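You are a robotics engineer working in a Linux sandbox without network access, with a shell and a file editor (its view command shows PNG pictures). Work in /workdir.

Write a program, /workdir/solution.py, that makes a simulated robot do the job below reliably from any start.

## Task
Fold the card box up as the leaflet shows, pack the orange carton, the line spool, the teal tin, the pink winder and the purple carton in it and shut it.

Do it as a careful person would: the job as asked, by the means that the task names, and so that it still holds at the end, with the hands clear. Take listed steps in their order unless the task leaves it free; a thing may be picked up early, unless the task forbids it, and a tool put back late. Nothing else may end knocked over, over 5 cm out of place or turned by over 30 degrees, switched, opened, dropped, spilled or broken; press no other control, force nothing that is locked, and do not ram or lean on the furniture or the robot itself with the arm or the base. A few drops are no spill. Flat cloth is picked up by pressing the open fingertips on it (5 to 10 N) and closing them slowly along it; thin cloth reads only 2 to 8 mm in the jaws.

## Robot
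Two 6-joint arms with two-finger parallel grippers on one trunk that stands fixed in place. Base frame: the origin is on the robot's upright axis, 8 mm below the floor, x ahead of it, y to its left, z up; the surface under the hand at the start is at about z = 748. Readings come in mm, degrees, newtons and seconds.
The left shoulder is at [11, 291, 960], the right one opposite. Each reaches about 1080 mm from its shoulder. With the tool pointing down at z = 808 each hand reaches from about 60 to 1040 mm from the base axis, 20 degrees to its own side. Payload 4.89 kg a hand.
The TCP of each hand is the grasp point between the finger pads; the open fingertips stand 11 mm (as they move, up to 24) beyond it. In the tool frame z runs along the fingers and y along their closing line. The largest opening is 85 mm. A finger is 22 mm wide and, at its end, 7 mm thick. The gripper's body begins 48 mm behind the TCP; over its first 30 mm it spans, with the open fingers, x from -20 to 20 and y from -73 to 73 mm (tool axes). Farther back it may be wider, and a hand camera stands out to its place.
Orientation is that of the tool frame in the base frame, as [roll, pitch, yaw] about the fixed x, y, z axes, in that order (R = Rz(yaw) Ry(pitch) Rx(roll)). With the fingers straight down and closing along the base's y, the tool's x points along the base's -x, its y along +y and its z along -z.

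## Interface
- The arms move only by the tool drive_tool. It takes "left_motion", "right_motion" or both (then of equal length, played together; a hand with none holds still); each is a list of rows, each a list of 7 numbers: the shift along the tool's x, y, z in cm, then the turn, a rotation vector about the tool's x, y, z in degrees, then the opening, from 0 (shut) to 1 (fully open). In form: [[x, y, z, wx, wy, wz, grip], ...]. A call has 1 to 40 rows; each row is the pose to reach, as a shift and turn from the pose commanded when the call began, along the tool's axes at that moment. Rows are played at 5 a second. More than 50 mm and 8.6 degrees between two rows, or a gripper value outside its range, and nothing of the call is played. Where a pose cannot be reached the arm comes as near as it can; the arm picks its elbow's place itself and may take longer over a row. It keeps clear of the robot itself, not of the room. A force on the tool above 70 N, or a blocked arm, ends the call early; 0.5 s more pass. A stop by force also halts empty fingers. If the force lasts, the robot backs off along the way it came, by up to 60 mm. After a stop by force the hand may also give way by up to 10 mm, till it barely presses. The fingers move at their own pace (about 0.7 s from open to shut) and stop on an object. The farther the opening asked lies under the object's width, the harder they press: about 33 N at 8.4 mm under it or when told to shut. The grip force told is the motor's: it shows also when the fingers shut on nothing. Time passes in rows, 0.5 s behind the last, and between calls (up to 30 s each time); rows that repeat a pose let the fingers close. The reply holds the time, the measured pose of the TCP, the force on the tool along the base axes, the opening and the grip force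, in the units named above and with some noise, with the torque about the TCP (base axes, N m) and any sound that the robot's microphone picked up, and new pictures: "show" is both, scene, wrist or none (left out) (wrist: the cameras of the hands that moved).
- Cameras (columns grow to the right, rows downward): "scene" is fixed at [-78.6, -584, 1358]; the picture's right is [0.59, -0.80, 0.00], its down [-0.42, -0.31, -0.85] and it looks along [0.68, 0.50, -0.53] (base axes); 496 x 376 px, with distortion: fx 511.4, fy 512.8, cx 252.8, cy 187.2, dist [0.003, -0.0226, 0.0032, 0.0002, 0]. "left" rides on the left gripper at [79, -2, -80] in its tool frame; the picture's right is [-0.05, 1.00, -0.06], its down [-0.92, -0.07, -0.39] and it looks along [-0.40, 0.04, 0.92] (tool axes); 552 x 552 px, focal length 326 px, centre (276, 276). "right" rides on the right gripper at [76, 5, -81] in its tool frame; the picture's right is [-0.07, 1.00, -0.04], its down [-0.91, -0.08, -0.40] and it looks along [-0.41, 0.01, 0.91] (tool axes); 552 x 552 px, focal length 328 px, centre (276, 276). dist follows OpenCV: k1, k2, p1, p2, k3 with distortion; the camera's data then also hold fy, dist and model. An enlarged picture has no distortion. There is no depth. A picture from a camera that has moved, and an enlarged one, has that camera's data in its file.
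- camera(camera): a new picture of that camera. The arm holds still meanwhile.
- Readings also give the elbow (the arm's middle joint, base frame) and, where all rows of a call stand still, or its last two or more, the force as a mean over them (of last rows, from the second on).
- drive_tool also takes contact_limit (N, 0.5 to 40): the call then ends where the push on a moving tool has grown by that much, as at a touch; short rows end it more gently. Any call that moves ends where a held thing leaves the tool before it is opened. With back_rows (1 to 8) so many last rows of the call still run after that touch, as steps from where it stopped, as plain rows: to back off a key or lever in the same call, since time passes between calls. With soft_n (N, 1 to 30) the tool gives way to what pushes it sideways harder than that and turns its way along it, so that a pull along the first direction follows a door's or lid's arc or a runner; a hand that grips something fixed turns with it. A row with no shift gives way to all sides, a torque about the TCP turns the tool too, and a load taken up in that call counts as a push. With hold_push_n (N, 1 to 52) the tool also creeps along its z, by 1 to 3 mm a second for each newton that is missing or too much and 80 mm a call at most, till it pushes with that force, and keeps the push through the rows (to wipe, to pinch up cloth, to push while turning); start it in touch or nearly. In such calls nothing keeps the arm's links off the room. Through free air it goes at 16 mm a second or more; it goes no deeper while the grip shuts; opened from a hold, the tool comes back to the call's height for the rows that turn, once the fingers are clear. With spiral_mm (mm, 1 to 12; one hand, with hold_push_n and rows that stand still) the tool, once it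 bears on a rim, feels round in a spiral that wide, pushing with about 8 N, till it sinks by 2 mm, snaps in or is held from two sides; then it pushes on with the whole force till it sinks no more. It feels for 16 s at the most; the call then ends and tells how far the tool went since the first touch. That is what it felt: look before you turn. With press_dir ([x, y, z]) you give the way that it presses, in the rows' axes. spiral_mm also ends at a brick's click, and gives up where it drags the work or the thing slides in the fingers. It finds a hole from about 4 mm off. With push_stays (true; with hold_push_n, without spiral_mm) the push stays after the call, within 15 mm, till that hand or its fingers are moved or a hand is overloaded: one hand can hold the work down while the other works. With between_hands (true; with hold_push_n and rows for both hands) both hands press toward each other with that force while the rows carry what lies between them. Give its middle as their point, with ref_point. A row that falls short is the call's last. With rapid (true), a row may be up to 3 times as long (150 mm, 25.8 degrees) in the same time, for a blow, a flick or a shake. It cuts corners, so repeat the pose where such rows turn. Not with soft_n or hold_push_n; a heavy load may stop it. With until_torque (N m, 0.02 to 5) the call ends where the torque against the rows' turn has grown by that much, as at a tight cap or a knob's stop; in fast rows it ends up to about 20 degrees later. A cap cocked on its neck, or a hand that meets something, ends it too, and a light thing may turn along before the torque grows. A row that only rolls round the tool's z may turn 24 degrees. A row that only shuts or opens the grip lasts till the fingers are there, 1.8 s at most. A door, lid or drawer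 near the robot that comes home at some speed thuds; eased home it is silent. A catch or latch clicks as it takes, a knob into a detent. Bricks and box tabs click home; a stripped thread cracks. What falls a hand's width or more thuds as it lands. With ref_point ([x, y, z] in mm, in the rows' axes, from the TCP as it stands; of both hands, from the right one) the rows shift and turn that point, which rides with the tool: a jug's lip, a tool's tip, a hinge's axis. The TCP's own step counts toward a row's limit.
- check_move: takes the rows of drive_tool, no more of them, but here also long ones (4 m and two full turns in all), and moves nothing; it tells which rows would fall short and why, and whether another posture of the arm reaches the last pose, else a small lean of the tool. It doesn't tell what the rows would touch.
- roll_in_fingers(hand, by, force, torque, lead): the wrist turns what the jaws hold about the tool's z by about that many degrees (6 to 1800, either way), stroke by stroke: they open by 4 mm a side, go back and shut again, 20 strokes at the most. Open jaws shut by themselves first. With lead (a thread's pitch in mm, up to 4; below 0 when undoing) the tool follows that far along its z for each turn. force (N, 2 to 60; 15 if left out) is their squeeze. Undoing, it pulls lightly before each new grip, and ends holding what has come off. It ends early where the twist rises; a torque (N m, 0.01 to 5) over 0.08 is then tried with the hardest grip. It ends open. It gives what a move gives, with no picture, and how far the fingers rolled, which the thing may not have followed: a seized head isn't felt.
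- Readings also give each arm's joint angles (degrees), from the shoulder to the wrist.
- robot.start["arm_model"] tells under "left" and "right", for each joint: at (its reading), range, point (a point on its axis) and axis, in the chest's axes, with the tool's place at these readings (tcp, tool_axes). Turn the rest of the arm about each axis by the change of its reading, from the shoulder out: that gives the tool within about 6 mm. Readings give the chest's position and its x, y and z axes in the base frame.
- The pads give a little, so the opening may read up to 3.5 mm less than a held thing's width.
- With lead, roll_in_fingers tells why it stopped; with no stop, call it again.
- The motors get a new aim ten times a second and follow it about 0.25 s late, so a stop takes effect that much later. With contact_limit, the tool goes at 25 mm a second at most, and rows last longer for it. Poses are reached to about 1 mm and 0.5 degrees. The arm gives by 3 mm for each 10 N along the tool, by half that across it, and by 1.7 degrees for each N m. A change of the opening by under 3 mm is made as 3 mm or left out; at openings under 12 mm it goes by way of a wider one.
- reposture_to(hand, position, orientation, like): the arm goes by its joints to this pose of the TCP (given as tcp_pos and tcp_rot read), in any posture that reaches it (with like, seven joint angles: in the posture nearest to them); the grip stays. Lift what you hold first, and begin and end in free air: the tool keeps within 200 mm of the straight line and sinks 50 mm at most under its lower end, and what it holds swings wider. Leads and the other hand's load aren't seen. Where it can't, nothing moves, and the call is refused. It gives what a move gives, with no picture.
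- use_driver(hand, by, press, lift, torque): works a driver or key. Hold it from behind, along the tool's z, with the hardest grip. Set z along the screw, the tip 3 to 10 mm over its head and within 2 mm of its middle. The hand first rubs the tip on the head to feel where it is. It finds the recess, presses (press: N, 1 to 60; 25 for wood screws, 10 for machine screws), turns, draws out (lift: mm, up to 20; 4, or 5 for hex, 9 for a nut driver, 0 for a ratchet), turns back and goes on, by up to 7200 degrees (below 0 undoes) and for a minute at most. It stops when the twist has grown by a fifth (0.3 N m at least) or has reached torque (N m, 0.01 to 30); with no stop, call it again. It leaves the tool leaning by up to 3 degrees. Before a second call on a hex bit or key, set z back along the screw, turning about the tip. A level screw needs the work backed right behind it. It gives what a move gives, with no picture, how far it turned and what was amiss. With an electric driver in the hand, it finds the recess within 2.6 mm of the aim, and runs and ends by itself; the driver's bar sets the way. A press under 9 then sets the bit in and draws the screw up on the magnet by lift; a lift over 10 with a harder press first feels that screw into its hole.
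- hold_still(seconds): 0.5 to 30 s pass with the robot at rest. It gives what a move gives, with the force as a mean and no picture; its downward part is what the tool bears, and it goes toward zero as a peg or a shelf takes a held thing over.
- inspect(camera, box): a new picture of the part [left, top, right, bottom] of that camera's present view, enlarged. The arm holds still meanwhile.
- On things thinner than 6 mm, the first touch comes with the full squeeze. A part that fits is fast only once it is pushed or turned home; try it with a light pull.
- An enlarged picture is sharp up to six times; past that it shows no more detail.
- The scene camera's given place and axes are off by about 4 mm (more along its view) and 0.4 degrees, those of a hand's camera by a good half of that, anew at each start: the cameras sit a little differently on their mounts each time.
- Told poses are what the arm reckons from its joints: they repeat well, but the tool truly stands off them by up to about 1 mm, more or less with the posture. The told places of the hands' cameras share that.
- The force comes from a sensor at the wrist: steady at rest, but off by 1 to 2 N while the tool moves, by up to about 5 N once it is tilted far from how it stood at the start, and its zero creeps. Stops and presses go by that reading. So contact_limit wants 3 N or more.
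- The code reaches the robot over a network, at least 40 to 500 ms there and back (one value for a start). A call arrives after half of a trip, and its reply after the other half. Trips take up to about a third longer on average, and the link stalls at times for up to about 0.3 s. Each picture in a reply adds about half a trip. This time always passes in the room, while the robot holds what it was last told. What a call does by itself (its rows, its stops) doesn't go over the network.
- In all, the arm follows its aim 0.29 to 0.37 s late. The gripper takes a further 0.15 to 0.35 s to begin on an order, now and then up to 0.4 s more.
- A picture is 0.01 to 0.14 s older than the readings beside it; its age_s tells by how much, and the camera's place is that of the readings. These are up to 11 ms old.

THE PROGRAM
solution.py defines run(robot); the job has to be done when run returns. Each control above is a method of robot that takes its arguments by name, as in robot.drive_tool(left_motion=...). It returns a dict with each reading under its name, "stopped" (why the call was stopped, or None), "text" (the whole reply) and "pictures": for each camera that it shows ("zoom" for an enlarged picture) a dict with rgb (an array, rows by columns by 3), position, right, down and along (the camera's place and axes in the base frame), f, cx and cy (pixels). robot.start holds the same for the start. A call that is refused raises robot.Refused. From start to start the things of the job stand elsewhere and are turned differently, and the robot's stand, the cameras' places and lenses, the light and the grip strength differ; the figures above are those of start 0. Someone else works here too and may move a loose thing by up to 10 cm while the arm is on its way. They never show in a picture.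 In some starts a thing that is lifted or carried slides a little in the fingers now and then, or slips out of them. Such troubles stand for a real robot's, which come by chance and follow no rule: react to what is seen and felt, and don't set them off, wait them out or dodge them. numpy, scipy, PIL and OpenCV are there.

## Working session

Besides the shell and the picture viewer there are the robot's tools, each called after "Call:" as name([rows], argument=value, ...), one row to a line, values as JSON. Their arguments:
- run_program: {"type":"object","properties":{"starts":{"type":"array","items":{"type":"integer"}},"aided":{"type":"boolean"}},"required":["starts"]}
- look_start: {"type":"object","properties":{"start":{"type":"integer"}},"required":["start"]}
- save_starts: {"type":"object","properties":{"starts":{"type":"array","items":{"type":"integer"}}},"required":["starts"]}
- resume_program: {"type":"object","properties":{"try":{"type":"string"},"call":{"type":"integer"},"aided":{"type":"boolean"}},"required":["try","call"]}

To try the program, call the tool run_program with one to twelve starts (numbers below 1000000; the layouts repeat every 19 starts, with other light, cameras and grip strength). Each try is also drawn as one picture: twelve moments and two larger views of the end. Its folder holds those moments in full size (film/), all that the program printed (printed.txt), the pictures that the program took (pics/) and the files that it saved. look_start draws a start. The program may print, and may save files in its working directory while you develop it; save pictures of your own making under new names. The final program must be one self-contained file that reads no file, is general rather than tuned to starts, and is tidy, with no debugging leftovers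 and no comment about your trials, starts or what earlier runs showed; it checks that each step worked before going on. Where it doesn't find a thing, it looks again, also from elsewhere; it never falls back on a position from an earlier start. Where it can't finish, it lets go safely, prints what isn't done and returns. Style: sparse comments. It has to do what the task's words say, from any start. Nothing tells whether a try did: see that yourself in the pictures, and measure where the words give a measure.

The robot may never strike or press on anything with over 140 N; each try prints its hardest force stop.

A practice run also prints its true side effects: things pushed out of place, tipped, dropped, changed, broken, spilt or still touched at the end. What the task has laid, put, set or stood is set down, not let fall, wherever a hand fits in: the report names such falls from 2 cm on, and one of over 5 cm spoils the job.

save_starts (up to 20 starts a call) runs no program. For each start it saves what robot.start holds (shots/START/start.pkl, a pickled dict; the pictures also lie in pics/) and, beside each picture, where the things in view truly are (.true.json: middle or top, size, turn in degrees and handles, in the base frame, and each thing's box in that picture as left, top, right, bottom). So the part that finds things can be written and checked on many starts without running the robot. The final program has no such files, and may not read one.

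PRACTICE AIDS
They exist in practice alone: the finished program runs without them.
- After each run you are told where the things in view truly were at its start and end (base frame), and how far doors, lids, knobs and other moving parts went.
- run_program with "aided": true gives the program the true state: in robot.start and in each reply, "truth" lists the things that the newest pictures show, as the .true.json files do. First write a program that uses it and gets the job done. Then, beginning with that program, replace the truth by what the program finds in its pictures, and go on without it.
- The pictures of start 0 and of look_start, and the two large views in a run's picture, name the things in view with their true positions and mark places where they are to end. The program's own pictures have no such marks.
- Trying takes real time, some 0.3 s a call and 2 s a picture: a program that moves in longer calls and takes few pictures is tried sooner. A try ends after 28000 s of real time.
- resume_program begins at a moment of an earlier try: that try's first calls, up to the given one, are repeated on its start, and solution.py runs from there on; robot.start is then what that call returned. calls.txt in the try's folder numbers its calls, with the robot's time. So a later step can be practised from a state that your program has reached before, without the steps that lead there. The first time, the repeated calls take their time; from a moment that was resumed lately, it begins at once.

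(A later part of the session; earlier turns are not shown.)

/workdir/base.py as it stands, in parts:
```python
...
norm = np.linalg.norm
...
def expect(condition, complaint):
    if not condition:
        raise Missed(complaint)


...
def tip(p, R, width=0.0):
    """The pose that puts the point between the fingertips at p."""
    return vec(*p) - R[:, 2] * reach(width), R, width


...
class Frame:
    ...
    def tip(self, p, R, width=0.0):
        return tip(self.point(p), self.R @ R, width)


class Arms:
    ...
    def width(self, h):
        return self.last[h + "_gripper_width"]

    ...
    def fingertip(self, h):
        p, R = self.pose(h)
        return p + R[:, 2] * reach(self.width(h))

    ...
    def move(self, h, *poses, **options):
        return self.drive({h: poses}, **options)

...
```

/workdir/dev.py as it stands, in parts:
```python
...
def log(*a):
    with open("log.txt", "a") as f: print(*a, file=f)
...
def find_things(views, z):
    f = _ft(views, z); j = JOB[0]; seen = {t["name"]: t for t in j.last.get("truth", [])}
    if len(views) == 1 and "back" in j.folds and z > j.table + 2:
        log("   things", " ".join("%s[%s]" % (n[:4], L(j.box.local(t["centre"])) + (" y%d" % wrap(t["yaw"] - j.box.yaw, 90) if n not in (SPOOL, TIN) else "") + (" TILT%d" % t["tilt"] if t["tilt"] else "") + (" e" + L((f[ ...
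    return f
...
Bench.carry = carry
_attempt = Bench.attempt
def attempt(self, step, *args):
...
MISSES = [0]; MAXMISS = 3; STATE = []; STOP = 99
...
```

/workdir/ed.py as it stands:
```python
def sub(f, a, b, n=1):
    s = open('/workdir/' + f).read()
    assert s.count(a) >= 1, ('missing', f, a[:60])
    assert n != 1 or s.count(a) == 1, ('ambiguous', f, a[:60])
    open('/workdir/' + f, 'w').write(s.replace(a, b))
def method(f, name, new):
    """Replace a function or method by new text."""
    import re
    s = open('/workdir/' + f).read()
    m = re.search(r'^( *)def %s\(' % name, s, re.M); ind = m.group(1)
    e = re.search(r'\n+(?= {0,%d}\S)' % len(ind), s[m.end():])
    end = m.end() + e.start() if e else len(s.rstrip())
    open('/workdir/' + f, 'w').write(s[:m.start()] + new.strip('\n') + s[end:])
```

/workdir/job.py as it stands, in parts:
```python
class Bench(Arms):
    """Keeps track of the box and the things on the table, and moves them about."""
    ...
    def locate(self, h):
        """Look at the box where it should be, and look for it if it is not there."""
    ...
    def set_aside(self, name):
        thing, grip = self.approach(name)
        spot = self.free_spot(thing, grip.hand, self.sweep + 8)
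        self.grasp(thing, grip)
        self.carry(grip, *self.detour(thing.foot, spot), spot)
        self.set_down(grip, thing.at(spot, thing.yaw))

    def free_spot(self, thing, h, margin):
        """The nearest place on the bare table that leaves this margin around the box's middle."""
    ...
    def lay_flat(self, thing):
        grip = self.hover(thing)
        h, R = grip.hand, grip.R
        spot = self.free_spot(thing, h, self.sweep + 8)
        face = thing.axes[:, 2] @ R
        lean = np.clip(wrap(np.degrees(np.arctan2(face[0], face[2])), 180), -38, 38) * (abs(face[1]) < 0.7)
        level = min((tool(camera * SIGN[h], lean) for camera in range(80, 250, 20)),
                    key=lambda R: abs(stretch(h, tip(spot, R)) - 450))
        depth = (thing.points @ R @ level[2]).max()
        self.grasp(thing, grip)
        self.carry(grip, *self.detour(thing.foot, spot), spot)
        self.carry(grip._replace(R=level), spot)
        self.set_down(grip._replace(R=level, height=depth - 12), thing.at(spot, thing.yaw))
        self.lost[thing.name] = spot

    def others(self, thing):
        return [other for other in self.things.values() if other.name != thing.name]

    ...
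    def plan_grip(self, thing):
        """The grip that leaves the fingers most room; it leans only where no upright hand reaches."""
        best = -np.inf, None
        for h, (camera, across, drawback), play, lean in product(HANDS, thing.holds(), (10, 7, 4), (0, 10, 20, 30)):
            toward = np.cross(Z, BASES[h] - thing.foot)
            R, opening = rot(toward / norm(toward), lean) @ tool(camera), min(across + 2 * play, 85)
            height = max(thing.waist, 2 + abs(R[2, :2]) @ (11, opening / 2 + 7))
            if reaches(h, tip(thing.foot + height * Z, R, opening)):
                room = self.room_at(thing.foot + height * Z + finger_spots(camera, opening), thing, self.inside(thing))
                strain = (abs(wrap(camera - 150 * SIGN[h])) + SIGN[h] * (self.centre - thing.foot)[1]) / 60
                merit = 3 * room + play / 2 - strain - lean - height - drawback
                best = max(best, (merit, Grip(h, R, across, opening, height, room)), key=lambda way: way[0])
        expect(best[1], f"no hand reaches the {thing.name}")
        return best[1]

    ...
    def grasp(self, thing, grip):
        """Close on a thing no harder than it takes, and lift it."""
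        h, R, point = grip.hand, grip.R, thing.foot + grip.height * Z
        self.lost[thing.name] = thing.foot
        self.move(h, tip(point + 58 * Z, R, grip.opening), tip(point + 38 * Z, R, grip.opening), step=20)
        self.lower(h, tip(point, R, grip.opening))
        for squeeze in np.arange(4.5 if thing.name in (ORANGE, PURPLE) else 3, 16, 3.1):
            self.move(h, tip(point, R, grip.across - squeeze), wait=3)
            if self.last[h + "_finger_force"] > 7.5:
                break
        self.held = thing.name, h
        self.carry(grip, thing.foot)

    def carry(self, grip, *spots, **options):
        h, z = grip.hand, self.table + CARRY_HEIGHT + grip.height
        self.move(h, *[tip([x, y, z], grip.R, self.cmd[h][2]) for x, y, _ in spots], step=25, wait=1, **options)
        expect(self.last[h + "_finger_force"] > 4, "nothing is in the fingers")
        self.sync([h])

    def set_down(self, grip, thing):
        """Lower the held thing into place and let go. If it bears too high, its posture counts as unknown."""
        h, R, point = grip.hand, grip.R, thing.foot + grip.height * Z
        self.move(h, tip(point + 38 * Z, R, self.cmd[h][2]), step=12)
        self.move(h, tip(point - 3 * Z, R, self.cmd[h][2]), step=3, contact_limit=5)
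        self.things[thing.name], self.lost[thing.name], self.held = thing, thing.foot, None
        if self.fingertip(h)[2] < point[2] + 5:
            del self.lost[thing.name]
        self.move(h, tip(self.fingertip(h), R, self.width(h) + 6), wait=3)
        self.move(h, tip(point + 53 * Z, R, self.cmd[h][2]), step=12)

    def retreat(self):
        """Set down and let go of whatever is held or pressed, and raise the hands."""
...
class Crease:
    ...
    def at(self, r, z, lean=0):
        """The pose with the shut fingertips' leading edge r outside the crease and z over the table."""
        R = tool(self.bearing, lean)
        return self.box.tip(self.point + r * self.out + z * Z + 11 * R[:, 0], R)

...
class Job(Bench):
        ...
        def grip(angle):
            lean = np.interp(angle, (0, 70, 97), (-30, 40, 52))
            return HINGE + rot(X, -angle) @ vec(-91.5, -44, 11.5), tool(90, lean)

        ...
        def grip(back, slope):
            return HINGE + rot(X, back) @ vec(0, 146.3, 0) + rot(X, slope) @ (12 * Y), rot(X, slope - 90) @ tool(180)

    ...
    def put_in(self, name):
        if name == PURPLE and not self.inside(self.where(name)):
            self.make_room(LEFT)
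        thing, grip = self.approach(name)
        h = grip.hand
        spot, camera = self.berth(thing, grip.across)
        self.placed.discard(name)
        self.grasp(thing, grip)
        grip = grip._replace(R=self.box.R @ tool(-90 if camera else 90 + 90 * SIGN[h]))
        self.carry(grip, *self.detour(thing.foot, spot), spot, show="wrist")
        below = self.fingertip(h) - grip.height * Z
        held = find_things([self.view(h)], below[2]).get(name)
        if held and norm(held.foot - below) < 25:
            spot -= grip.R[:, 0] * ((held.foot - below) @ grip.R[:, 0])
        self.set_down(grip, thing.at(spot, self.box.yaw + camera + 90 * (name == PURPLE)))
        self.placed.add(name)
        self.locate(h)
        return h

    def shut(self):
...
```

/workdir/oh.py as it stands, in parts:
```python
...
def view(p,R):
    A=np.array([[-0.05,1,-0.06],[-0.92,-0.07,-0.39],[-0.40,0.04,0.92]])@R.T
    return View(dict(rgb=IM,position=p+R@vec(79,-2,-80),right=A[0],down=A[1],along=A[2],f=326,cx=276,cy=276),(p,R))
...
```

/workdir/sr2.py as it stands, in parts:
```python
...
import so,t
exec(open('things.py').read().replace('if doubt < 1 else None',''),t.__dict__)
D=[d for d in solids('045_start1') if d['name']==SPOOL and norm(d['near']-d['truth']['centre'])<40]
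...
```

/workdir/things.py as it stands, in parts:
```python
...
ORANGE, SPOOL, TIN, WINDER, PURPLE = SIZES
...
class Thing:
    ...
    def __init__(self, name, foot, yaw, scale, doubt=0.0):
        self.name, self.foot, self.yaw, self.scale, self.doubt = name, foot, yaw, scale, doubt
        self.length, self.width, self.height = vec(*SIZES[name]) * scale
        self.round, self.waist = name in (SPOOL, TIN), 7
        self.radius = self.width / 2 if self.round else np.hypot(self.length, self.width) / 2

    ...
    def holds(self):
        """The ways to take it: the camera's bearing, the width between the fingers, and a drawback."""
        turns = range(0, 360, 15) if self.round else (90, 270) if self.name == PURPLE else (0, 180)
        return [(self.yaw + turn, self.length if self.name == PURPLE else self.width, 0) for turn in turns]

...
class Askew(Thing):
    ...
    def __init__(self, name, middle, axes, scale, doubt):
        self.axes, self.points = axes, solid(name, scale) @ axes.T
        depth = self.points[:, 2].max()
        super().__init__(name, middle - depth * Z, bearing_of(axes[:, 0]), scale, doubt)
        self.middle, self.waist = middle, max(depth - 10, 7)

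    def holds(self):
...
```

```bash
cd /workdir && python3 - <<'E'
from ed import *
sub('things.py','self.round, self.waist = name in (SPOOL, TIN), 7','self.round, self.levels = name in (SPOOL, TIN), [7]')
sub('things.py','self.middle, self.waist = middle, max(depth - 10, 7)','self.middle, self.levels = middle, [max(depth - 10, 7), depth + 4]')
sub('job.py','''        best = -np.inf, None
        for h, (camera, across, drawback), play, lean in product(HANDS, thing.holds(), (10, 7, 4), (0, 10, 20, 30)):
''','''        best, levels = (-np.inf, None), thing.levels[-1:] if self.tries > 2 else thing.levels
        choices = product(HANDS, thing.holds(), (10, 7, 4), (0, 10, 20, 30), levels)
        for h, (camera, across, drawback), play, lean, level in choices:
''')
sub('job.py','height = max(thing.waist, ','height = max(level, ')
sub('job.py','''        self.held = thing.name, h
        self.carry(grip, thing.foot)
''','''        self.held = thing.name, h
        self.carry(grip, thing.foot, show="wrist")
        if thing.name in (ORANGE, WINDER) and not isinstance(thing, Askew) and self.tries < 3:
            expect(abs(self.overhang(grip, np.inf)) < 15, f"the {thing.name} is not held by its middle")

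    def overhang(self, grip, unseen):
        """How far the held thing's middle stands out of the fingers, toward the camera."""
        below = self.fingertip(grip.hand) - grip.height * Z
        thing = find_things([self.view(grip.hand)], below[2]).get(self.held[0])
        return (thing.foot - below) @ grip.R[:, 0] if thing and norm(thing.foot - below) < 25 else unseen
''')
method('job.py','set_down','''
    def set_down(self, grip, thing):
        """Lower the held thing into place and let go; tell whether it came all the way down."""
        h, R, point = grip.hand, grip.R, thing.foot + grip.height * Z
        self.move(h, tip(point + 38 * Z, R, self.cmd[h][2]), step=12)
        self.move(h, tip(point - 3 * Z, R, self.cmd[h][2]), step=3, contact_limit=5)
        self.things[thing.name], self.lost[thing.name], self.held = thing, thing.foot, None
        landed = self.fingertip(h)
        self.move(h, tip(landed, R, self.width(h) + 6), wait=3)
        self.move(h, tip(point + 53 * Z, R, self.cmd[h][2]), step=12)
        return landed[2] < point[2] + 5
''')
sub('job.py','''        self.set_down(grip, thing.at(spot, thing.yaw))

    def free_spot''','''        if self.set_down(grip, thing.at(spot, thing.yaw)):
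            del self.lost[name]

    def free_spot''')
sub('job.py','''        self.lost[thing.name] = spot

    def others''','''
    def others''')
sub('job.py','''        below = self.fingertip(h) - grip.height * Z
        held = find_things([self.view(h)], below[2]).get(name)
        if held and norm(held.foot - below) < 25:
            spot -= grip.R[:, 0] * ((held.foot - below) @ grip.R[:, 0])
        self.set_down(grip, thing.at(spot, self.box.yaw + camera + 90 * (name == PURPLE)))
        self.placed.add(name)
        self.locate(h)
        return h
''','''        aim = spot - self.overhang(grip, 0) * grip.R[:, 0]
        down = self.set_down(grip, thing.at(aim, self.box.yaw + camera + 90 * (name == PURPLE)))
        self.placed.add(name)
        seen = find_things([self.locate(h)], spot[2]).get(name)
        if down and seen and norm(seen.foot - spot) < 20:
            del self.lost[name]
        return h
''')
sub('dev.py','_attempt = Bench.attempt','''_grasp = Bench.grasp; OFFS = []
def grasp(self, thing, grip):
    if OFFS and "flap" in self.folds and thing.name == OFFS[0][0]:
        _, off, *blind = OFFS.pop(0); MISSES[0] -= 1; tries = self.tries; log("   OFF", off)
        if blind: self.tries = 3
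        try: return _grasp(self, thing.at(thing.foot - off * grip.R[:, 0], thing.yaw), grip)
        finally: self.tries = tries
    return _grasp(self, thing, grip)
Bench.grasp = grasp
_overhang = Bench.overhang
def overhang(self, grip, unseen):
    o = _overhang(self, grip, unseen); log("   overhang %.1f" % o); return o
Bench.overhang = overhang
_attempt = Bench.attempt''')
E
grep -n waist *.py | grep -v solution; ./mk 'OFFS=[(ORANGE,41),(ORANGE,-35),(WINDER,-28),(WINDER,30)]'
```

```text
(no output)
```

Call:
run_program(starts=[1926], aided=true)

```text
start 1926: the program ran to its end; ended at 1201 s after 409 calls; force stops 0; side effects: none; picture: runs/076_start1926/film.png
truly, at the start (base frame, mm): card box middle [790.0, 29.0, 738.0], turned -63.0 degrees; orange carton middle [685.0, -253.0, 746.0], turned -99.0 degrees; card box inside top [792.0, 29.0, 739.0], turned -63.0 degrees; line spool middle [748.0, -161.0, 745.0], turned -39.0 degrees; teal tin middle [717.0, 291.0, 746.0], turned -31.0 degrees; pink winder middle [854.0, 272.0, 746.0], turned -115.0 degrees; purple carton middle [850.0, -132.0, 747.0], turned 174.0 degrees; card box left back ear middle [810.0, 162.0, 738.0], turned to 0.0 degrees (shut 90.0, open 0.0); card box left side middle [740.0, 127.0, 738.0], turned to 0.0 degrees (shut 90.0, open 0.0); card box left front ear middle [670.0, 91.0, 738.0], turned to 0.0 degrees (shut 90.0, open 0.0); card box left lid wing middle [882.0, 188.0, 738.0], turned to 0.0 degrees (shut 90.0, open 0.0); card box inner wall middle [681.0, -27.0, 738.0], turned to 0.0 degrees (shut 90.0, open 0.0); card box wall top middle [701.0, -17.0, 738.0], turned to -0.0 degrees (shut 90.0, open 0.0); card box right front ear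 middle [769.0, -106.0, 738.0], turned to 0.0 degrees (shut 90.0, open 0.0); card box back wall middle [860.0, 64.0, 738.0], turned to -0.0 degrees (shut 90.0, open 0.0); card box front wall middle [720.0, -7.0, 738.0], turned to -0.0 degrees (shut 90.0, open 0.0)
truly, at the end (base frame, mm): card box middle [718.0, -74.0, 738.0], turned -10.0 degrees; card box wall top middle [708.0, -129.0, 776.0], turned to 87.9 degrees (shut 90.0, open 0.0); card box front wall middle [707.0, -132.0, 757.0], turned to 89.2 degrees (shut 90.0, open 0.0); card box inner wall middle [708.0, -125.0, 758.0], turned to 91.0 degrees (shut 90.0, open 0.0); card box lid flap middle [709.0, -121.0, 760.0], turned to 85.4 degrees (shut 90.0, open 0.0); card box lid middle [719.0, -67.0, 775.0], turned to 93.8 degrees (shut 90.0, open 0.0); card box right lid wing middle [804.0, -84.0, 762.0], turned to 92.4 degrees (shut 90.0, open 0.0); card box right side middle [807.0, -90.0, 757.0], turned to 92.0 degrees (shut 90.0, open 0.0); card box left side middle [627.0, -58.0, 757.0], turned to 89.4 degrees (shut 90.0, open 0.0); card box back wall middle [728.0, -15.0, 757.0], turned to 86.7 degrees (shut 90.0, open 0.0)
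truly, parts that move: card box left back ear turns from 90 (shut) to 0 (open) degrees: 0 at the start, -62.8 to 169.5 on the way, 89.2 at the end; card box left side turns from 90 (shut) to 0 (open) degrees: 0 at the start, 0 to 155.5 on the way, 89.4 at the end; card box left front ear turns from 90 (shut) to 0 (open) degrees: 0 at the start, -62.8 to 169.2 on the way, 89.5 at the end; card box left lid wing turns from 90 (shut) to 0 (open) degrees: 0 at the start, 0 to 162.1 on the way, 92 at the end; card box inner wall turns from 90 (shut) to 0 (open) degrees: 0 at the start, 0 to 105.1 on the way, 91 at the end; card box wall top turns from 90 (shut) to 0 (open) degrees: -0 at the start, -0 to 97.1 on the way, 87.9 at the end; card box right front ear turns from 90 (shut) to 0 (open) degrees: 0 at the start, -69.9 to 167.2 on the way, 89.5 at the end; card box back wall turns from 90 (shut) to 0 (open) degrees: -0 at the start, -0.1 to 91.1 on the way, 86.7 at the end
Setback: the orange carton is not held by its middle.
Setback: the orange carton is not held by its middle.
Setback: stopped in row 6 (left hand): the held thing left the tool; the commanded pose is now the measured one.
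Setback: the pink winder is not held by its middle.
Setback: the pink winder is not held by its middle.
finished
t=1200 BW=86 FW=89 IW=91 LBE=89 LFE=89 LLW=92 LS=89 LID=93 LF=85 RBE=89 RFE=89 RLW=92 RS=92 WT=87
```

```bash
cd /workdir && d=$(ls -d runs/*_start1926 | tail -1); echo $d; grep -E "== step 1[2-7]|OFF|overhang|MISSED|solid|ENDED|  !" $d/log.txt | grep -v ": touch" | cut -c1-170; grep things $d/log.txt | tail -3 | cut -c1-200
```

```text
runs/076_start1926
   overhang -1.2
   overhang 0.2
   ! heard: click, click
== step 12 pack the orange carton call 248
   OFF 41
   overhang inf
   MISSED 253 pack ('orange carton',) the orange carton is not held by its middle
   OFF -35
   overhang inf
   MISSED 268 pack ('orange carton',) the orange carton is not held by its middle
   overhang 0.7
   overhang 0.7
== step 13 pack the line spool call 289
   overhang -0.6
== step 14 pack the teal tin call 300
   ! stopped in row 6 (left hand): the held thing left the tool; the commanded pose is now the measured one
   MISSED 307 pack ('teal tin',) stopped in row 6 (left hand): the held thing left the tool; the commanded pose is now the measured one
   overhang 0.4
== step 15 pack the pink winder call 330
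   OFF -28
   overhang inf
   MISSED 335 pack ('pink winder',) the pink winder is not held by its middle
   OFF 30
   overhang inf
   MISSED 348 pack ('pink winder',) the pink winder is not held by its middle
   overhang -0.1
   overhang 0.0
== step 16 pack the purple carton call 367
   overhang -1.3
== step 17 shut the lid call 379
   things oran[-32,35,14 y0 e1,-1] line[-56,-13,13 e0,-0] teal[-11,-12,14 e1,-0] pink[63,3,14 y0 e1,-1] purp[34,-8,15 y0 e-0,-0]
   things oran[-32,35,14 y0 e1,-1] line[-56,-13,13 e0,-0] teal[-11,-12,14 e1,-0] pink[63,3,14 y0 e1,-1] purp[34,-8,15 y0 e-0,-0]
   things oran[-32,34,14 y0 e-0,-0] line[-56,-13,13 e-0,-0] teal[-10,-13,14 e-1,-0] pink[63,-2,14 y0 e0,0] purp[33,-11,15 y0 e-0,-0]
```

```bash
cd /workdir && ls && cat mk && ./mk final && wc solution.py && awk 'length>120' solution.py | wc -l && md5sum solution.py && python3 -m pyflakes solution.py 2>/dev/null; diff old/v71/solution.py solution.py
```

```text
__pycache__
avg.npy
base.py
cal.pkl
cl
data.py
dev.py
ed.py
ev.py
ev2.py
fa.py
ff.py
gs.py
hs.pkl
hs.py
job.py
last2.py
lg
mk
mont.py
ms.py
oh.py
oh2.py
old
ov.py
pics
pt.py
pv.py
room.py
runs
see.py
sh.py
sheet.py
shots
so.py
solution.py
sp.py
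sr.py
sr2.py
start0
t.py
things.py
tl.py
tm.py
tt.py
v
vw.py
zm
#!/usr/bin/env python3
"""mk [final] [RUN:STEP] [python statements...]"""
import sys,os,pickle,base64,zlib,py_compile
os.chdir('/workdir')
src="".join(open(f).read() for f in ('base.py','see.py','things.py','job.py'))
if sys.argv[1:]!=['final']:
    src+=open('dev.py').read()
    for a in sys.argv[1:]:
        if a[0].isdigit():
            r,k=a.split(':'); raw=open(f'runs/{r}/state{k}.pkl','rb').read()
            src+="STATE.append(%r)\n"%base64.b64encode(zlib.compress(raw)); print('resume',r,'call',pickle.loads(raw)[1])
        else: src+=a+"\n"
open('solution.py','w').write(src); py_compile.compile('solution.py',doraise=True)
 1506  9326 74045 solution.py
0
49534d3222ceab9f84556dceb13adc68  solution.py
457c457
<         self.round, self.waist = name in (SPOOL, TIN), 7
---
>         self.round, self.levels = name in (SPOOL, TIN), [7]
484c484
<         self.middle, self.waist = middle, max(depth - 10, 7)
---
>         self.middle, self.levels = middle, [max(depth - 10, 7), depth + 4]
859c859,860
<         self.set_down(grip, thing.at(spot, thing.yaw))
---
>         if self.set_down(grip, thing.at(spot, thing.yaw)):
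>             del self.lost[name]
933d933
<         self.lost[thing.name] = spot
948,949c948,950
<         best = -np.inf, None
<         for h, (camera, across, drawback), play, lean in product(HANDS, thing.holds(), (10, 7, 4), (0, 10, 20, 30)):
---
>         best, levels = (-np.inf, None), thing.levels[-1:] if self.tries > 2 else thing.levels
>         choices = product(HANDS, thing.holds(), (10, 7, 4), (0, 10, 20, 30), levels)
>         for h, (camera, across, drawback), play, lean, level in choices:
952c953
<             height = max(thing.waist, 2 + abs(R[2, :2]) @ (11, opening / 2 + 7))
---
>             height = max(level, 2 + abs(R[2, :2]) @ (11, opening / 2 + 7))
1005c1006,1014
<         self.carry(grip, thing.foot)
---
>         self.carry(grip, thing.foot, show="wrist")
>         if thing.name in (ORANGE, WINDER) and not isinstance(thing, Askew) and self.tries < 3:
>             expect(abs(self.overhang(grip, np.inf)) < 15, f"the {thing.name} is not held by its middle")
> 
>     def overhang(self, grip, unseen):
>         """How far the held thing's middle stands out of the fingers, toward the camera."""
>         below = self.fingertip(grip.hand) - grip.height * Z
>         thing = find_things([self.view(grip.hand)], below[2]).get(self.held[0])
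>         return (thing.foot - below) @ grip.R[:, 0] if thing and norm(thing.foot - below) < 25 else unseen
1014c1023
<         """Lower the held thing into place and let go. If it bears too high, its posture counts as unknown."""
---
>         """Lower the held thing into place and let go; tell whether it came all the way down."""
1019,1021c1028,1029
<         if self.fingertip(h)[2] < point[2] + 5:
<             del self.lost[thing.name]
<         self.move(h, tip(self.fingertip(h), R, self.width(h) + 6), wait=3)
---
>         landed = self.fingertip(h)
>         self.move(h, tip(landed, R, self.width(h) + 6), wait=3)
1022a1031
>         return landed[2] < point[2] + 5
1399,1403c1408,1409
<         below = self.fingertip(h) - grip.height * Z
<         held = find_things([self.view(h)], below[2]).get(name)
<         if held and norm(held.foot - below) < 25:
<             spot -= grip.R[:, 0] * ((held.foot - below) @ grip.R[:, 0])
<         self.set_down(grip, thing.at(spot, self.box.yaw + camera + 90 * (name == PURPLE)))
---
>         aim = spot - self.overhang(grip, 0) * grip.R[:, 0]
>         down = self.set_down(grip, thing.at(aim, self.box.yaw + camera + 90 * (name == PURPLE)))
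1405c1411,1413
<         self.locate(h)
---
>         seen = find_things([self.locate(h)], spot[2]).get(name)
>         if down and seen and norm(seen.foot - spot) < 20:
>             del self.lost[name]
```

```bash
cd /workdir && sed -n 1,520p solution.py
```

```text
"""Folds the card box, packs five things in it and shuts it. Lengths are in mm, angles in degrees."""
from collections import namedtuple
from itertools import product

import cv2
import numpy as np
from scipy.optimize import least_squares
from scipy.spatial.transform import Rotation as Rot

LEFT, RIGHT = HANDS = ("left", "right")
SIGN = {LEFT: 1, RIGHT: -1}
OTHER = {LEFT: RIGHT, RIGHT: LEFT}
BASES = {h: np.array([60.0, 420 * s, 960]) for h, s in SIGN.items()}
DOWN = np.diag([-1.0, 1.0, -1.0])
X, Y, Z = np.eye(3)
norm = np.linalg.norm


class Missed(Exception):
    """A step did not come out as meant."""


def expect(condition, complaint):
    if not condition:
        raise Missed(complaint)


def vec(*a):
    return np.array(a, float)


def rot(axis, deg):
    return Rot.from_rotvec(vec(*axis) * deg, degrees=True).as_matrix()


def rz(deg):
    return rot(Z, deg)


def sin(deg):
    return np.sin(np.radians(deg))


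def cos(deg):
    return np.cos(np.radians(deg))


def wrap(deg, period=360):
    return (deg + period / 2) % period - period / 2


def bearing_of(v):
    return np.degrees(np.arctan2(v[1], v[0]))


def reach(width):
    """How far the fingertips stand beyond the TCP at this opening."""
    return np.sqrt(57.2 ** 2 - (max(width, 0.0) / 2 - 5.2) ** 2) - 33.0


def tip(p, R, width=0.0):
    """The pose that puts the point between the fingertips at p."""
    return vec(*p) - R[:, 2] * reach(width), R, width


def tool(camera, lean=0.0):
    """Fingers down with the camera at a bearing, the wrist then leant toward the camera's side."""
    return rot([-sin(camera), cos(camera), 0], lean) @ rz(camera - 180) @ DOWN


def split(R):
    """A tool's lean, as a rotation vector, and its camera's bearing within the wrist's range."""
    axis = np.cross(-Z, R[:, 2])
    lean = axis / max(norm(axis), 1e-9) * np.degrees(np.arctan2(norm(axis), -R[2, 2]))
    x = Rot.from_rotvec(-lean, degrees=True).apply(R[:, 0])
    return vec(*lean[:2], bearing_of(x) % 360)


def blend(a, b, t):
    u, v, bearing = split(a[1]) * (1 - t) + split(b[1]) * t
    return a[0] + (b[0] - a[0]) * t, rot([u, v, 0], 1) @ tool(bearing), b[2]


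def stretch(hand, pose):
    """The span that the upper arm and the forearm have to bridge."""
    p, R, _ = pose
    s = SIGN[hand]
    wrist = p - 242 * R[:, 2] - BASES[hand]
    heading = bearing_of(wrist) + s * np.degrees(np.arcsin(min(1, 134 / norm(wrist[:2]))))
    across = vec(-sin(heading), cos(heading), 0)
    link = np.cross(R[:, 2], across)
    return norm(wrist + s * 134 * across - 100 * link / norm(link))


def reaches(hand, pose):
    return stretch(hand, pose) < 790 and abs(split(pose[1])[2] - 180 + 18 * SIGN[hand]) <= 128


def drawn_in(hand, pose):
    """The pose, brought as much nearer to the arm's base as it takes to reach it."""
    p, R, width = pose
    inward = (BASES[hand] - p) * (1, 1, 0)
    return next((p + t * inward, R, width) for t in np.arange(0, 0.7, 0.005)
                if stretch(hand, (p + t * inward, R, width)) < 790 or t > 0.6)


class Frame:
    def __init__(self, origin, yaw):
        self.o, self.yaw, self.R = vec(*origin), yaw, rz(yaw)

    def point(self, p):
        return self.o + np.asarray(p, float) @ self.R.T

    def local(self, p):
        return (np.asarray(p, float) - self.o) @ self.R

    def tip(self, p, R, width=0.0):
        return tip(self.point(p), self.R @ R, width)


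class Arms:
    """Drives the hands through poses: TCP, tool axes and opening."""

    def __init__(self, robot):
        self.robot, self.last = robot, robot.start
        self.table, self.headroom, self.clicked = 742.0, 170, False
        self.offset = {h: np.zeros(3) for h in HANDS}
        self.mount = {h: np.zeros(6) for h in HANDS}
        self.cmd = {h: (*self.pose(h), self.width(h)) for h in HANDS}

    def pose(self, h):
        R = Rot.from_euler("xyz", self.last[h + "_tcp_rot"], degrees=True).as_matrix()
        return vec(*self.last[h + "_tcp_pos"]) - self.offset[h], R

    def width(self, h):
        return self.last[h + "_gripper_width"]

    def force(self, h):
        return vec(*self.last[h + "_contact_force"])

    def fingertip(self, h):
        p, R = self.pose(h)
        return p + R[:, 2] * reach(self.width(h))

    def sync(self, hands):
        for h in hands:
            self.cmd[h] = (*self.pose(h), self.cmd[h][2])

    def drive(self, paths, step=45.0, wait=0, exact=True, **options):
        """Play the hands' paths together; tell whether a touch that was asked for ended them."""
        paths = {h: [self.cmd[h], *path, *path[-1:] * wait] for h, path in paths.items()}
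        marks = list(zip(*paths.values()))
        rows = []
        for before, after in zip(marks, marks[1:]):
            legs = list(zip(before, after))
            count = int(max(max(norm(b[0] - a[0]) / step, norm(split(b[1]) - split(a[1])) / 8) for a, b in legs)) + 1
            rows += [[blend(a, b, (k + 1) / count) for a, b in legs] for k in range(count)]
        for first in range(0, len(rows), 40):
            poses = dict(zip(paths, zip(*rows[first:first + 40])))
            motions = {h + "_motion": [self.row(h, *pose) for pose in poses[h]] for h in paths}
            self.last = self.robot.drive_tool(**motions, **options)
            self.cmd.update({h: poses[h][-1] for h in paths})
            self.clicked |= "click" in self.last["text"]
            if self.last["stopped"]:
                self.sync(HANDS)
                expect("as was asked" in self.last["stopped"], self.last["stopped"])
                return True
            if "out of reach" in self.last["text"]:
                self.sync(paths)
                expect(not exact, "a pose is out of reach")
                break
        return False

    def row(self, h, p, R, width):
        p0, R0, _ = self.cmd[h]
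        turn = Rot.from_matrix(R0.T @ R).as_rotvec(degrees=True)
        return np.r_[(p - p0) @ R0 / 10, turn, np.clip(width / 85, 0, 1)].tolist()

    def move(self, h, *poses, **options):
        return self.drive({h: poses}, **options)

    def lower(self, h, pose):
        """Go where nothing should be in the way."""
        expect(not self.move(h, pose, step=5, contact_limit=9), "the fingers met something")

    def travel(self, goals, **options):
        """Bring empty hands to poses in free air, passing over the box."""
        def high(h, p, R, width):
            return drawn_in(h, (vec(*p[:2], max(p[2], self.table + self.headroom)), R, width))

        self.drive({h: [high(h, *self.cmd[h]), high(h, *goal), goal] for h, goal in goals.items()}, wait=1, **options)
        self.sync(goals)

    def look(self, goals):
        """Views from these poses, or from as near them as the arms reach."""
        self.travel({h: drawn_in(h, goal) for h, goal in goals.items()}, exact=False, show="wrist")
        return [self.view(h) for h in goals]

    def view(self, h):
        return View(self.last["pictures"][h], self.pose(h), self.mount[h], self.offset[h])

    def release(self, h, by=60):
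        p, R, width = self.cmd[h]
        self.move(h, (p + by * Z, R, width + 25), step=8)

    def pause(self, seconds):
        self.last = self.robot.hold_still(seconds=seconds)


class View:
    """A hand camera's picture. The mount is a small shift and turn of the camera in its own axes."""

    def __init__(self, picture, pose, mount=np.zeros(6), offset=np.zeros(3)):
        self.rgb, self.pose = picture["rgb"], pose
        self.grey = self.rgb.min(2).astype(np.float32)
        self.offset = offset
        self.told = vec(*picture["position"]), np.array([picture[k] for k in ("right", "down", "along")])
        self.f, self.c = picture["f"], vec(picture["cx"], picture["cy"]) - 0.5
        self.seat(mount)

    def seat(self, mount):
        eye, axes = self.told
        self.mount = mount
        self.eye = eye - self.offset + mount[:3] @ axes
        self.axes = Rot.from_rotvec(mount[3:], degrees=True).as_matrix() @ axes

    def project(self, points):
        q = (points - self.eye) @ self.axes.T
        return self.c + self.f * q[..., :2] / np.maximum(q[..., 2:], 1.0)

    def ground(self, pixels, z):
        q = (np.asarray(pixels, float) - self.c) / self.f
        ray = np.concatenate([q, np.ones_like(q[..., :1])], -1) @ self.axes
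        return self.eye + ray * (z - self.eye[2]) / np.minimum(ray[..., 2:], -0.05)

    def sees(self, points):
        """Which points are in the picture and not behind the open fingers."""
        p, R = self.pose
        eye, ray = (self.eye - p) @ R, (points - self.eye) @ R
        cross = eye + ray * (13 - eye[0]) / np.minimum(ray[..., :1], -1e-3)
        across, along = abs(cross[..., 1]), cross[..., 2]
        hidden = (along < 17) & ((across > 27) | (along < -35)) & (across < 66 - along / 2)
        uv = self.project(points)
        return ~hidden & (uv > 4).all(-1) & (uv < vec(*self.grey.shape[::-1]) - 5).all(-1)

    def sample(self, image, points):
        return pick(image, self.project(points))


def pick(image, uv):
    uv = uv.astype(np.float32)
    return cv2.remap(image, uv[..., 0], uv[..., 1], cv2.INTER_LINEAR, borderMode=cv2.BORDER_REPLICATE)


def grid(centre, half_x, half_y, cell):
    gx, gy = np.mgrid[-half_x:half_x + 1:cell, -half_y:half_y + 1:cell]
    return centre + np.dstack([gx, gy, 0 * gx])


def blank_panels():
    """Each panel of the flat blank: parent, a point on its crease, the bearing away from that, outline.

    The origin is on the table under the floor's middle, with y toward the lid.
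    """
    def both(*half):
        return list(half) + [(-x, y) for x, y in reversed(half)]

    panels = {
        "floor": ("table", (0, 59), -90, both((91.5, -59), (91.5, 59))),
        "front": ("floor", (0, -59), -90, both((93, -97.2), (93, -59))),
        "top": ("front", (0, -97.2), -90, both((89, -103.7), (89, -97.2))),
        "inner": ("top", (0, -103.7), -90, both((86, -140.5), (88.5, -103.7))),
        "back": ("table", (0, 59), 90, both((91, 59), (91, 97))),
        "lid": ("back", (0, 97), 90, both((87, 97), (87, 205.3))),
        "flap": ("lid", (0, 205.3), 90, both((82, 205.3), (70, 234))),
    }
    for s in (1, -1):
        for name, parent, point, bearing, shape in (
                ("side", "floor", (91.5, 0), 0, [(91.5, -55.5), (129.5, -55.5), (129.5, 55.9), (91.5, 55.9)]),
                ("back ear", ("side", s), (0, 55.9), 90,
                 [(94.5, 55.9), (127.5, 55.9), (127.5, 80.5), (117.5, 100.5), (94.5, 100.5)]),
                ("front ear", ("side", s), (0, -55.5), -90,
                 [(94.5, -55.5), (127.5, -55.5), (127.5, -84.5), (117.5, -105), (94.5, -105)]),
                ("tab", "inner", (0, -140.5), -90, [(32, -140.5), (35, -143.5), (65.5, -143.5), (68.5, -140.5)]),
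                ("wing", "lid", (87, 0), 0,
                 [(87, 102.3), (96, 105.3), (104, 113.2), (111, 123.5), (117, 135), (117, 186), (87, 198)])):
            panels[name, s] = (parent, (s * point[0], point[1]), 90 + s * (bearing - 90),
                               [(s * x, y) for x, y in shape])
    return panels


PANELS = blank_panels()
LID = ("back", "lid", "flap", ("wing", 1), ("wing", -1))
CUT_EDGES = {"side": ((129.5, -50), (129.5, 50)), "wing": ((117, 135), (117, 186)), "flap": ((-66, 234), (66, 234)),
             "back ear": ((127.5, 64), (125.5, 90)), "front ear": ((127.5, -64), (125.5, -94))}
CARD = 3.0
BLANK_MIDDLE = vec(0, 46, 0)
HINGE = vec(0, 59, CARD / 2)


def placements(frame, folds):
    """For each panel, the turn and shift that take the flat blank's points to the room."""
    placed = {"table": (frame.R, frame.o)}
    for name, (parent, point, bearing, _) in PANELS.items():
        R, o = placed[parent]
        if folds.get(name):
            Q, hinge = rot([sin(bearing), -cos(bearing), 0], folds[name]), vec(*point, CARD / 2)
            R, o = R @ Q, o + R @ (hinge - Q @ hinge)
        placed[name] = R, o
    return placed


def faces(view, frame, folds):
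    """The corners of the face that each panel shows, on the blank and in the picture."""
    placed = placements(frame, folds)
    for name, (_, _, _, shape) in PANELS.items():
        R, o = placed[name]
        corners = np.c_[shape, np.full(len(shape), CARD * ((view.eye - o) @ R[:, 2] > CARD / 2))]
        yield name, corners, view.project(corners @ R.T + o)


def silhouette(view, frame, folds):
    mask = np.zeros(view.grey.shape, np.uint8)
    for _, _, uv in faces(view, frame, folds):
        cv2.fillPoly(mask, [np.int32(np.round(uv * 16))], 1, shift=4)
    return cv2.morphologyEx(mask, cv2.MORPH_CLOSE, np.ones((7, 7), np.uint8))


def trace(view, frame, folds, span, only=PANELS):
    """Follow the box's expected outline: per panel its points, their normals and the edges seen near them."""
    mask, placed = silhouette(view, frame, folds), placements(frame, folds)
    steps = np.arange(-span - 2, span + 2.1, 0.25)
    found = {}
    for name, corners, uv in faces(view, frame, folds):
        if name not in only:
            continue
        points, normals = [], []
        for a, b, u, v in zip(corners, np.roll(corners, -1, 0), uv, np.roll(uv, -1, 0)):
            length = norm(b - a)
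            n = vec(v[1] - u[1], u[0] - v[0]) / max(norm(v - u), 1e-6)
            for t in np.arange(3, length - 2, 3.0):
                points.append(a + (b - a) * t / length)
                normals.append(n * np.sign(n @ (u - uv.mean(0))))
        points, normals = np.array(points), np.array(normals)
        world = points @ placed[name][0].T + placed[name][1]
        at = view.project(world)
        beyond = pick(mask, at[:, None] + normals[:, None] * vec(2.5, 5)[:, None])
        use = view.sees(world) & ~beyond.any(1)
        if use.any():
            points, normals, at = points[use], normals[use], at[use]
            level = pick(view.grey, at[:, None] + normals[:, None] * steps[:, None])
            drop = cv2.blur(level[:, :-8] - level[:, 8:], (5, 1))
            best, rows = drop.argmax(1), np.arange(len(at))
            clear = (drop[rows, best] > 0.16 * level[rows, best] + 4) & (abs(steps[best + 4]) <= span)
            found[name] = points, normals, at + normals * steps[best + 4, None], clear
    return found


def misfit(view, frame, folds, traced):
    placed = placements(frame, folds)
    return {name: np.where(clear, ((view.project(points @ placed[name][0].T + placed[name][1]) - edges)
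                                   * normals).sum(1), 9.0)
            for name, (points, normals, edges, clear) in traced.items()}


def refine(views, frame, folds, only=PANELS, free=(), calibrate=False):
    """Fit the box's place and its free folds to its edges; with calibrate, also the mount of the camera."""
    def model(x):
        for view in views if calibrate else ():
            view.seat(x[-6:])
        bent = {name: folds[name] + change for name, change in zip(free, x[3:])}
        return Frame(frame.o + vec(x[0], x[1], 0), frame.yaw + x[2]), {**folds, **bent}

    def residuals(x):
        moved = model(x)
        off = np.concatenate([[]] + [r for v, t in zip(views, traced) for r in misfit(v, *moved, t).values()])
        return np.r_[off / np.sqrt(1 + (off * 3 / span) ** 2), x / leeway]

    leeway = np.r_[[30] * (3 + len(free)), [1, 1, 1, 0.1, 0.1, 0.1] * calibrate]
    x = 0.0 * leeway
    for span in (12, 6, 3):
        traced = [trace(view, *model(x), span, only) for view in views]
        x = least_squares(residuals, x, max_nfev=12).x
    return model(x)


def likeness(views, frame, folds, only=PANELS):
    """The share of the expected outline that lies on edges in the pictures."""
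    off = np.concatenate([[]] + [r for view in views
                                 for r in misfit(view, frame, folds, trace(view, frame, folds, 3, only)).values()])
    return np.exp(-(off / 1.8) ** 4).sum() / max(len(off), 15)


def fold_angle(view, frame, folds, name):
    """A raised panel's angle, told by its brown cut edge; 0 where none shows."""
    kind, s = name if isinstance(name, tuple) else (name, 1)
    parent, point, bearing, _ = PANELS[name]
    R, o = placements(frame, folds)[parent]
    edge = np.c_[np.linspace(*CUT_EDGES[kind], 40) * (s, 1) - point, np.zeros(40)]
    angles = np.arange(-70 if "ear" in kind else 25, 140)
    lines = np.array([edge @ rot([sin(bearing), -cos(bearing), 0], -a) + vec(*point, CARD / 2) for a in angles])
    brown = np.float32(np.log(cv2.GaussianBlur(np.float32(view.rgb), (0, 0), 1) + 10) @ [1, 0, -1])
    merit = np.median(view.sample(brown - cv2.GaussianBlur(brown, (0, 0), 4), lines @ R.T + o), axis=1)
    return angles[merit.argmax()] if merit.max() > 0.055 else 0


def search(views, centre, shapes):
    """The box's rough place, wherever it lies around a point on the table, folded in one of these ways."""
    cell, half = 5, 240
    points = grid(centre, 300 + half, 300 + half, cell)
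    window = grid(centre, half, half, cell)
    maps = []
    for view in views:
        level, seen = np.log(view.sample(view.grey, points) + 8), view.sees(points)
        maps.append(np.float32(seen * np.clip((level - np.median(level[seen]) - 0.4) * 5, -1, 1)))
    best = -np.inf, None
    for folds, yaw in product(shapes, range(0, 360, 6)):
        frame = Frame(centre - rz(yaw) @ BLANK_MIDDLE, yaw)
        score = 0
        for view, bright in zip(views, maps):
            shape = np.zeros(window.shape[:2], np.uint8)
            for _, _, uv in faces(view, frame, folds):
                corners = (view.ground(uv, centre[2]) - window[0, 0])[:, 1::-1] / cell
                cv2.fillPoly(shape, [np.int32(np.round(corners))], 1)
            ring = cv2.dilate(shape, np.ones((7, 7), np.uint8)) - shape
            score = score + cv2.matchTemplate(bright, np.float32(shape / shape.sum() - ring / ring.sum()), cv2.TM_CCORR)
        i, j = np.unravel_index(score.argmax(), score.shape)
        if score[i, j] > best[0]:
            best = score[i, j], Frame(frame.o + points[i, j] - window[0, 0], yaw)
    return best[1]


SIZES = {"orange carton": (92, 26, 20), "line spool": (50, 50, 18), "teal tin": (42, 42, 20),
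         "pink winder": (70, 20, 19), "purple carton": (46, 34, 20)}
ORANGE, SPOOL, TIN, WINDER, PURPLE = SIZES
LINE = "line on the spool"
SHAPES = {**SIZES, LINE: (45, 45, 12)}
HUES = {ORANGE: (20, 17), WINDER: (330, 23), PURPLE: (270, 33), TIN: (180, 35)}
LABELS = {ORANGE: (80.5, 18.2), SPOOL: (33.3, 33.3), TIN: (28.3, 28.3), PURPLE: (40.5, 23.8)}
CARRY_HEIGHT = 47
Grip = namedtuple("Grip", "hand R across opening height room")


def solid(name, scale):
    """Points that span a thing, about its middle."""
    length, width, _ = size = SHAPES[name]
    rim = [(cos(a), sin(a)) for a in range(0, 360, 15)] if length == width else product((1, -1), (1, -1))
    return np.array([(x, y, z) for x, y in rim for z in (1, -1)]) * size * scale / 2


class Thing:
    """A thing that lies flat: the middle of its foot, the bearing of its length, its size against the usual one."""

    def __init__(self, name, foot, yaw, scale, doubt=0.0):
        self.name, self.foot, self.yaw, self.scale, self.doubt = name, foot, yaw, scale, doubt
        self.length, self.width, self.height = vec(*SIZES[name]) * scale
        self.round, self.levels = name in (SPOOL, TIN), [7]
        self.radius = self.width / 2 if self.round else np.hypot(self.length, self.width) / 2

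    def at(self, foot, yaw):
        return Thing(self.name, vec(*foot), yaw, self.scale)

    def holds(self):
        """The ways to take it: the camera's bearing, the width between the fingers, and a drawback."""
        turns = range(0, 360, 15) if self.round else (90, 270) if self.name == PURPLE else (0, 180)
        return [(self.yaw + turn, self.length if self.name == PURPLE else self.width, 0) for turn in turns]

    def gap(self, points):
        """The distance of points from the thing's outline."""
        q = abs(Frame(self.foot, self.yaw).local(points)[..., :2])
        if self.round:
            return norm(q, axis=-1) - self.radius
        q = q - vec(self.length, self.width) / 2
        return norm(np.maximum(q, 0), axis=-1) + np.minimum(q.max(-1), 0)


class Askew(Thing):
    """A thing in any posture."""

    def __init__(self, name, middle, axes, scale, doubt):
        self.axes, self.points = axes, solid(name, scale) @ axes.T
        depth = self.points[:, 2].max()
        super().__init__(name, middle - depth * Z, bearing_of(axes[:, 0]), scale, doubt)
        self.middle, self.levels = middle, [max(depth - 10, 7), depth + 4]

    def holds(self):
        lines = [rz(bearing_of(self.axes[:, 2]) + a) @ X for a in range(0, 180, 15)] if self.round else self.axes.T
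        holds = []
        for line, turn in product(lines, (90, 270)):
            across, on_faces = np.ptp(self.points @ rz(bearing_of(line))[:, 0]), abs(line @ self.axes[:, 2])
            slant = min(on_faces, np.sqrt(abs(1 - on_faces ** 2))) if self.round else abs(line[2])
            if across < 77 and slant < 0.75:
                holds.append((bearing_of(line) + turn, across, 30 * slant + 10 * on_faces))
        return holds


def finger_spots(camera, opening):
    """Where the fingers stand around the grasp point, seen from above."""
    spots = [(x, s * (opening / 2 + y), 0) for x, y, s in product((-11, 0, 11), (0, 6, 12), (1, -1))]
    return spots @ rz(camera).T


def has_hue(name, hue):
    return abs(wrap(hue - HUES[name][0])) < HUES[name][1]


def blobs(mask, solidity=0.0):
    contours, tree = cv2.findContours(np.uint8(mask), cv2.RETR_CCOMP, cv2.CHAIN_APPROX_SIMPLE)
    for k, contour in enumerate(contours):
        if tree[0, k, 3] < 0 and len(contour) > 3:
            hull = cv2.convexHull(contour)[:, 0]
            if 100 < cv2.contourArea(hull) < 40000 and cv2.contourArea(contour) >= solidity * cv2.contourArea(hull):
                spread = hull[:, None] + 0.4 * np.array([(1, 0), (0, 1), (-1, 0), (0, -1)])
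                yield cv2.convexHull(np.float32(spread.reshape(-1, 2)))[:, 0]


def rectangle(points):
    centre, (a, b), yaw = cv2.minAreaRect(np.float32(points[:, :2]))
    return centre, max(a, b), min(a, b), yaw + 90 * (b > a)
```

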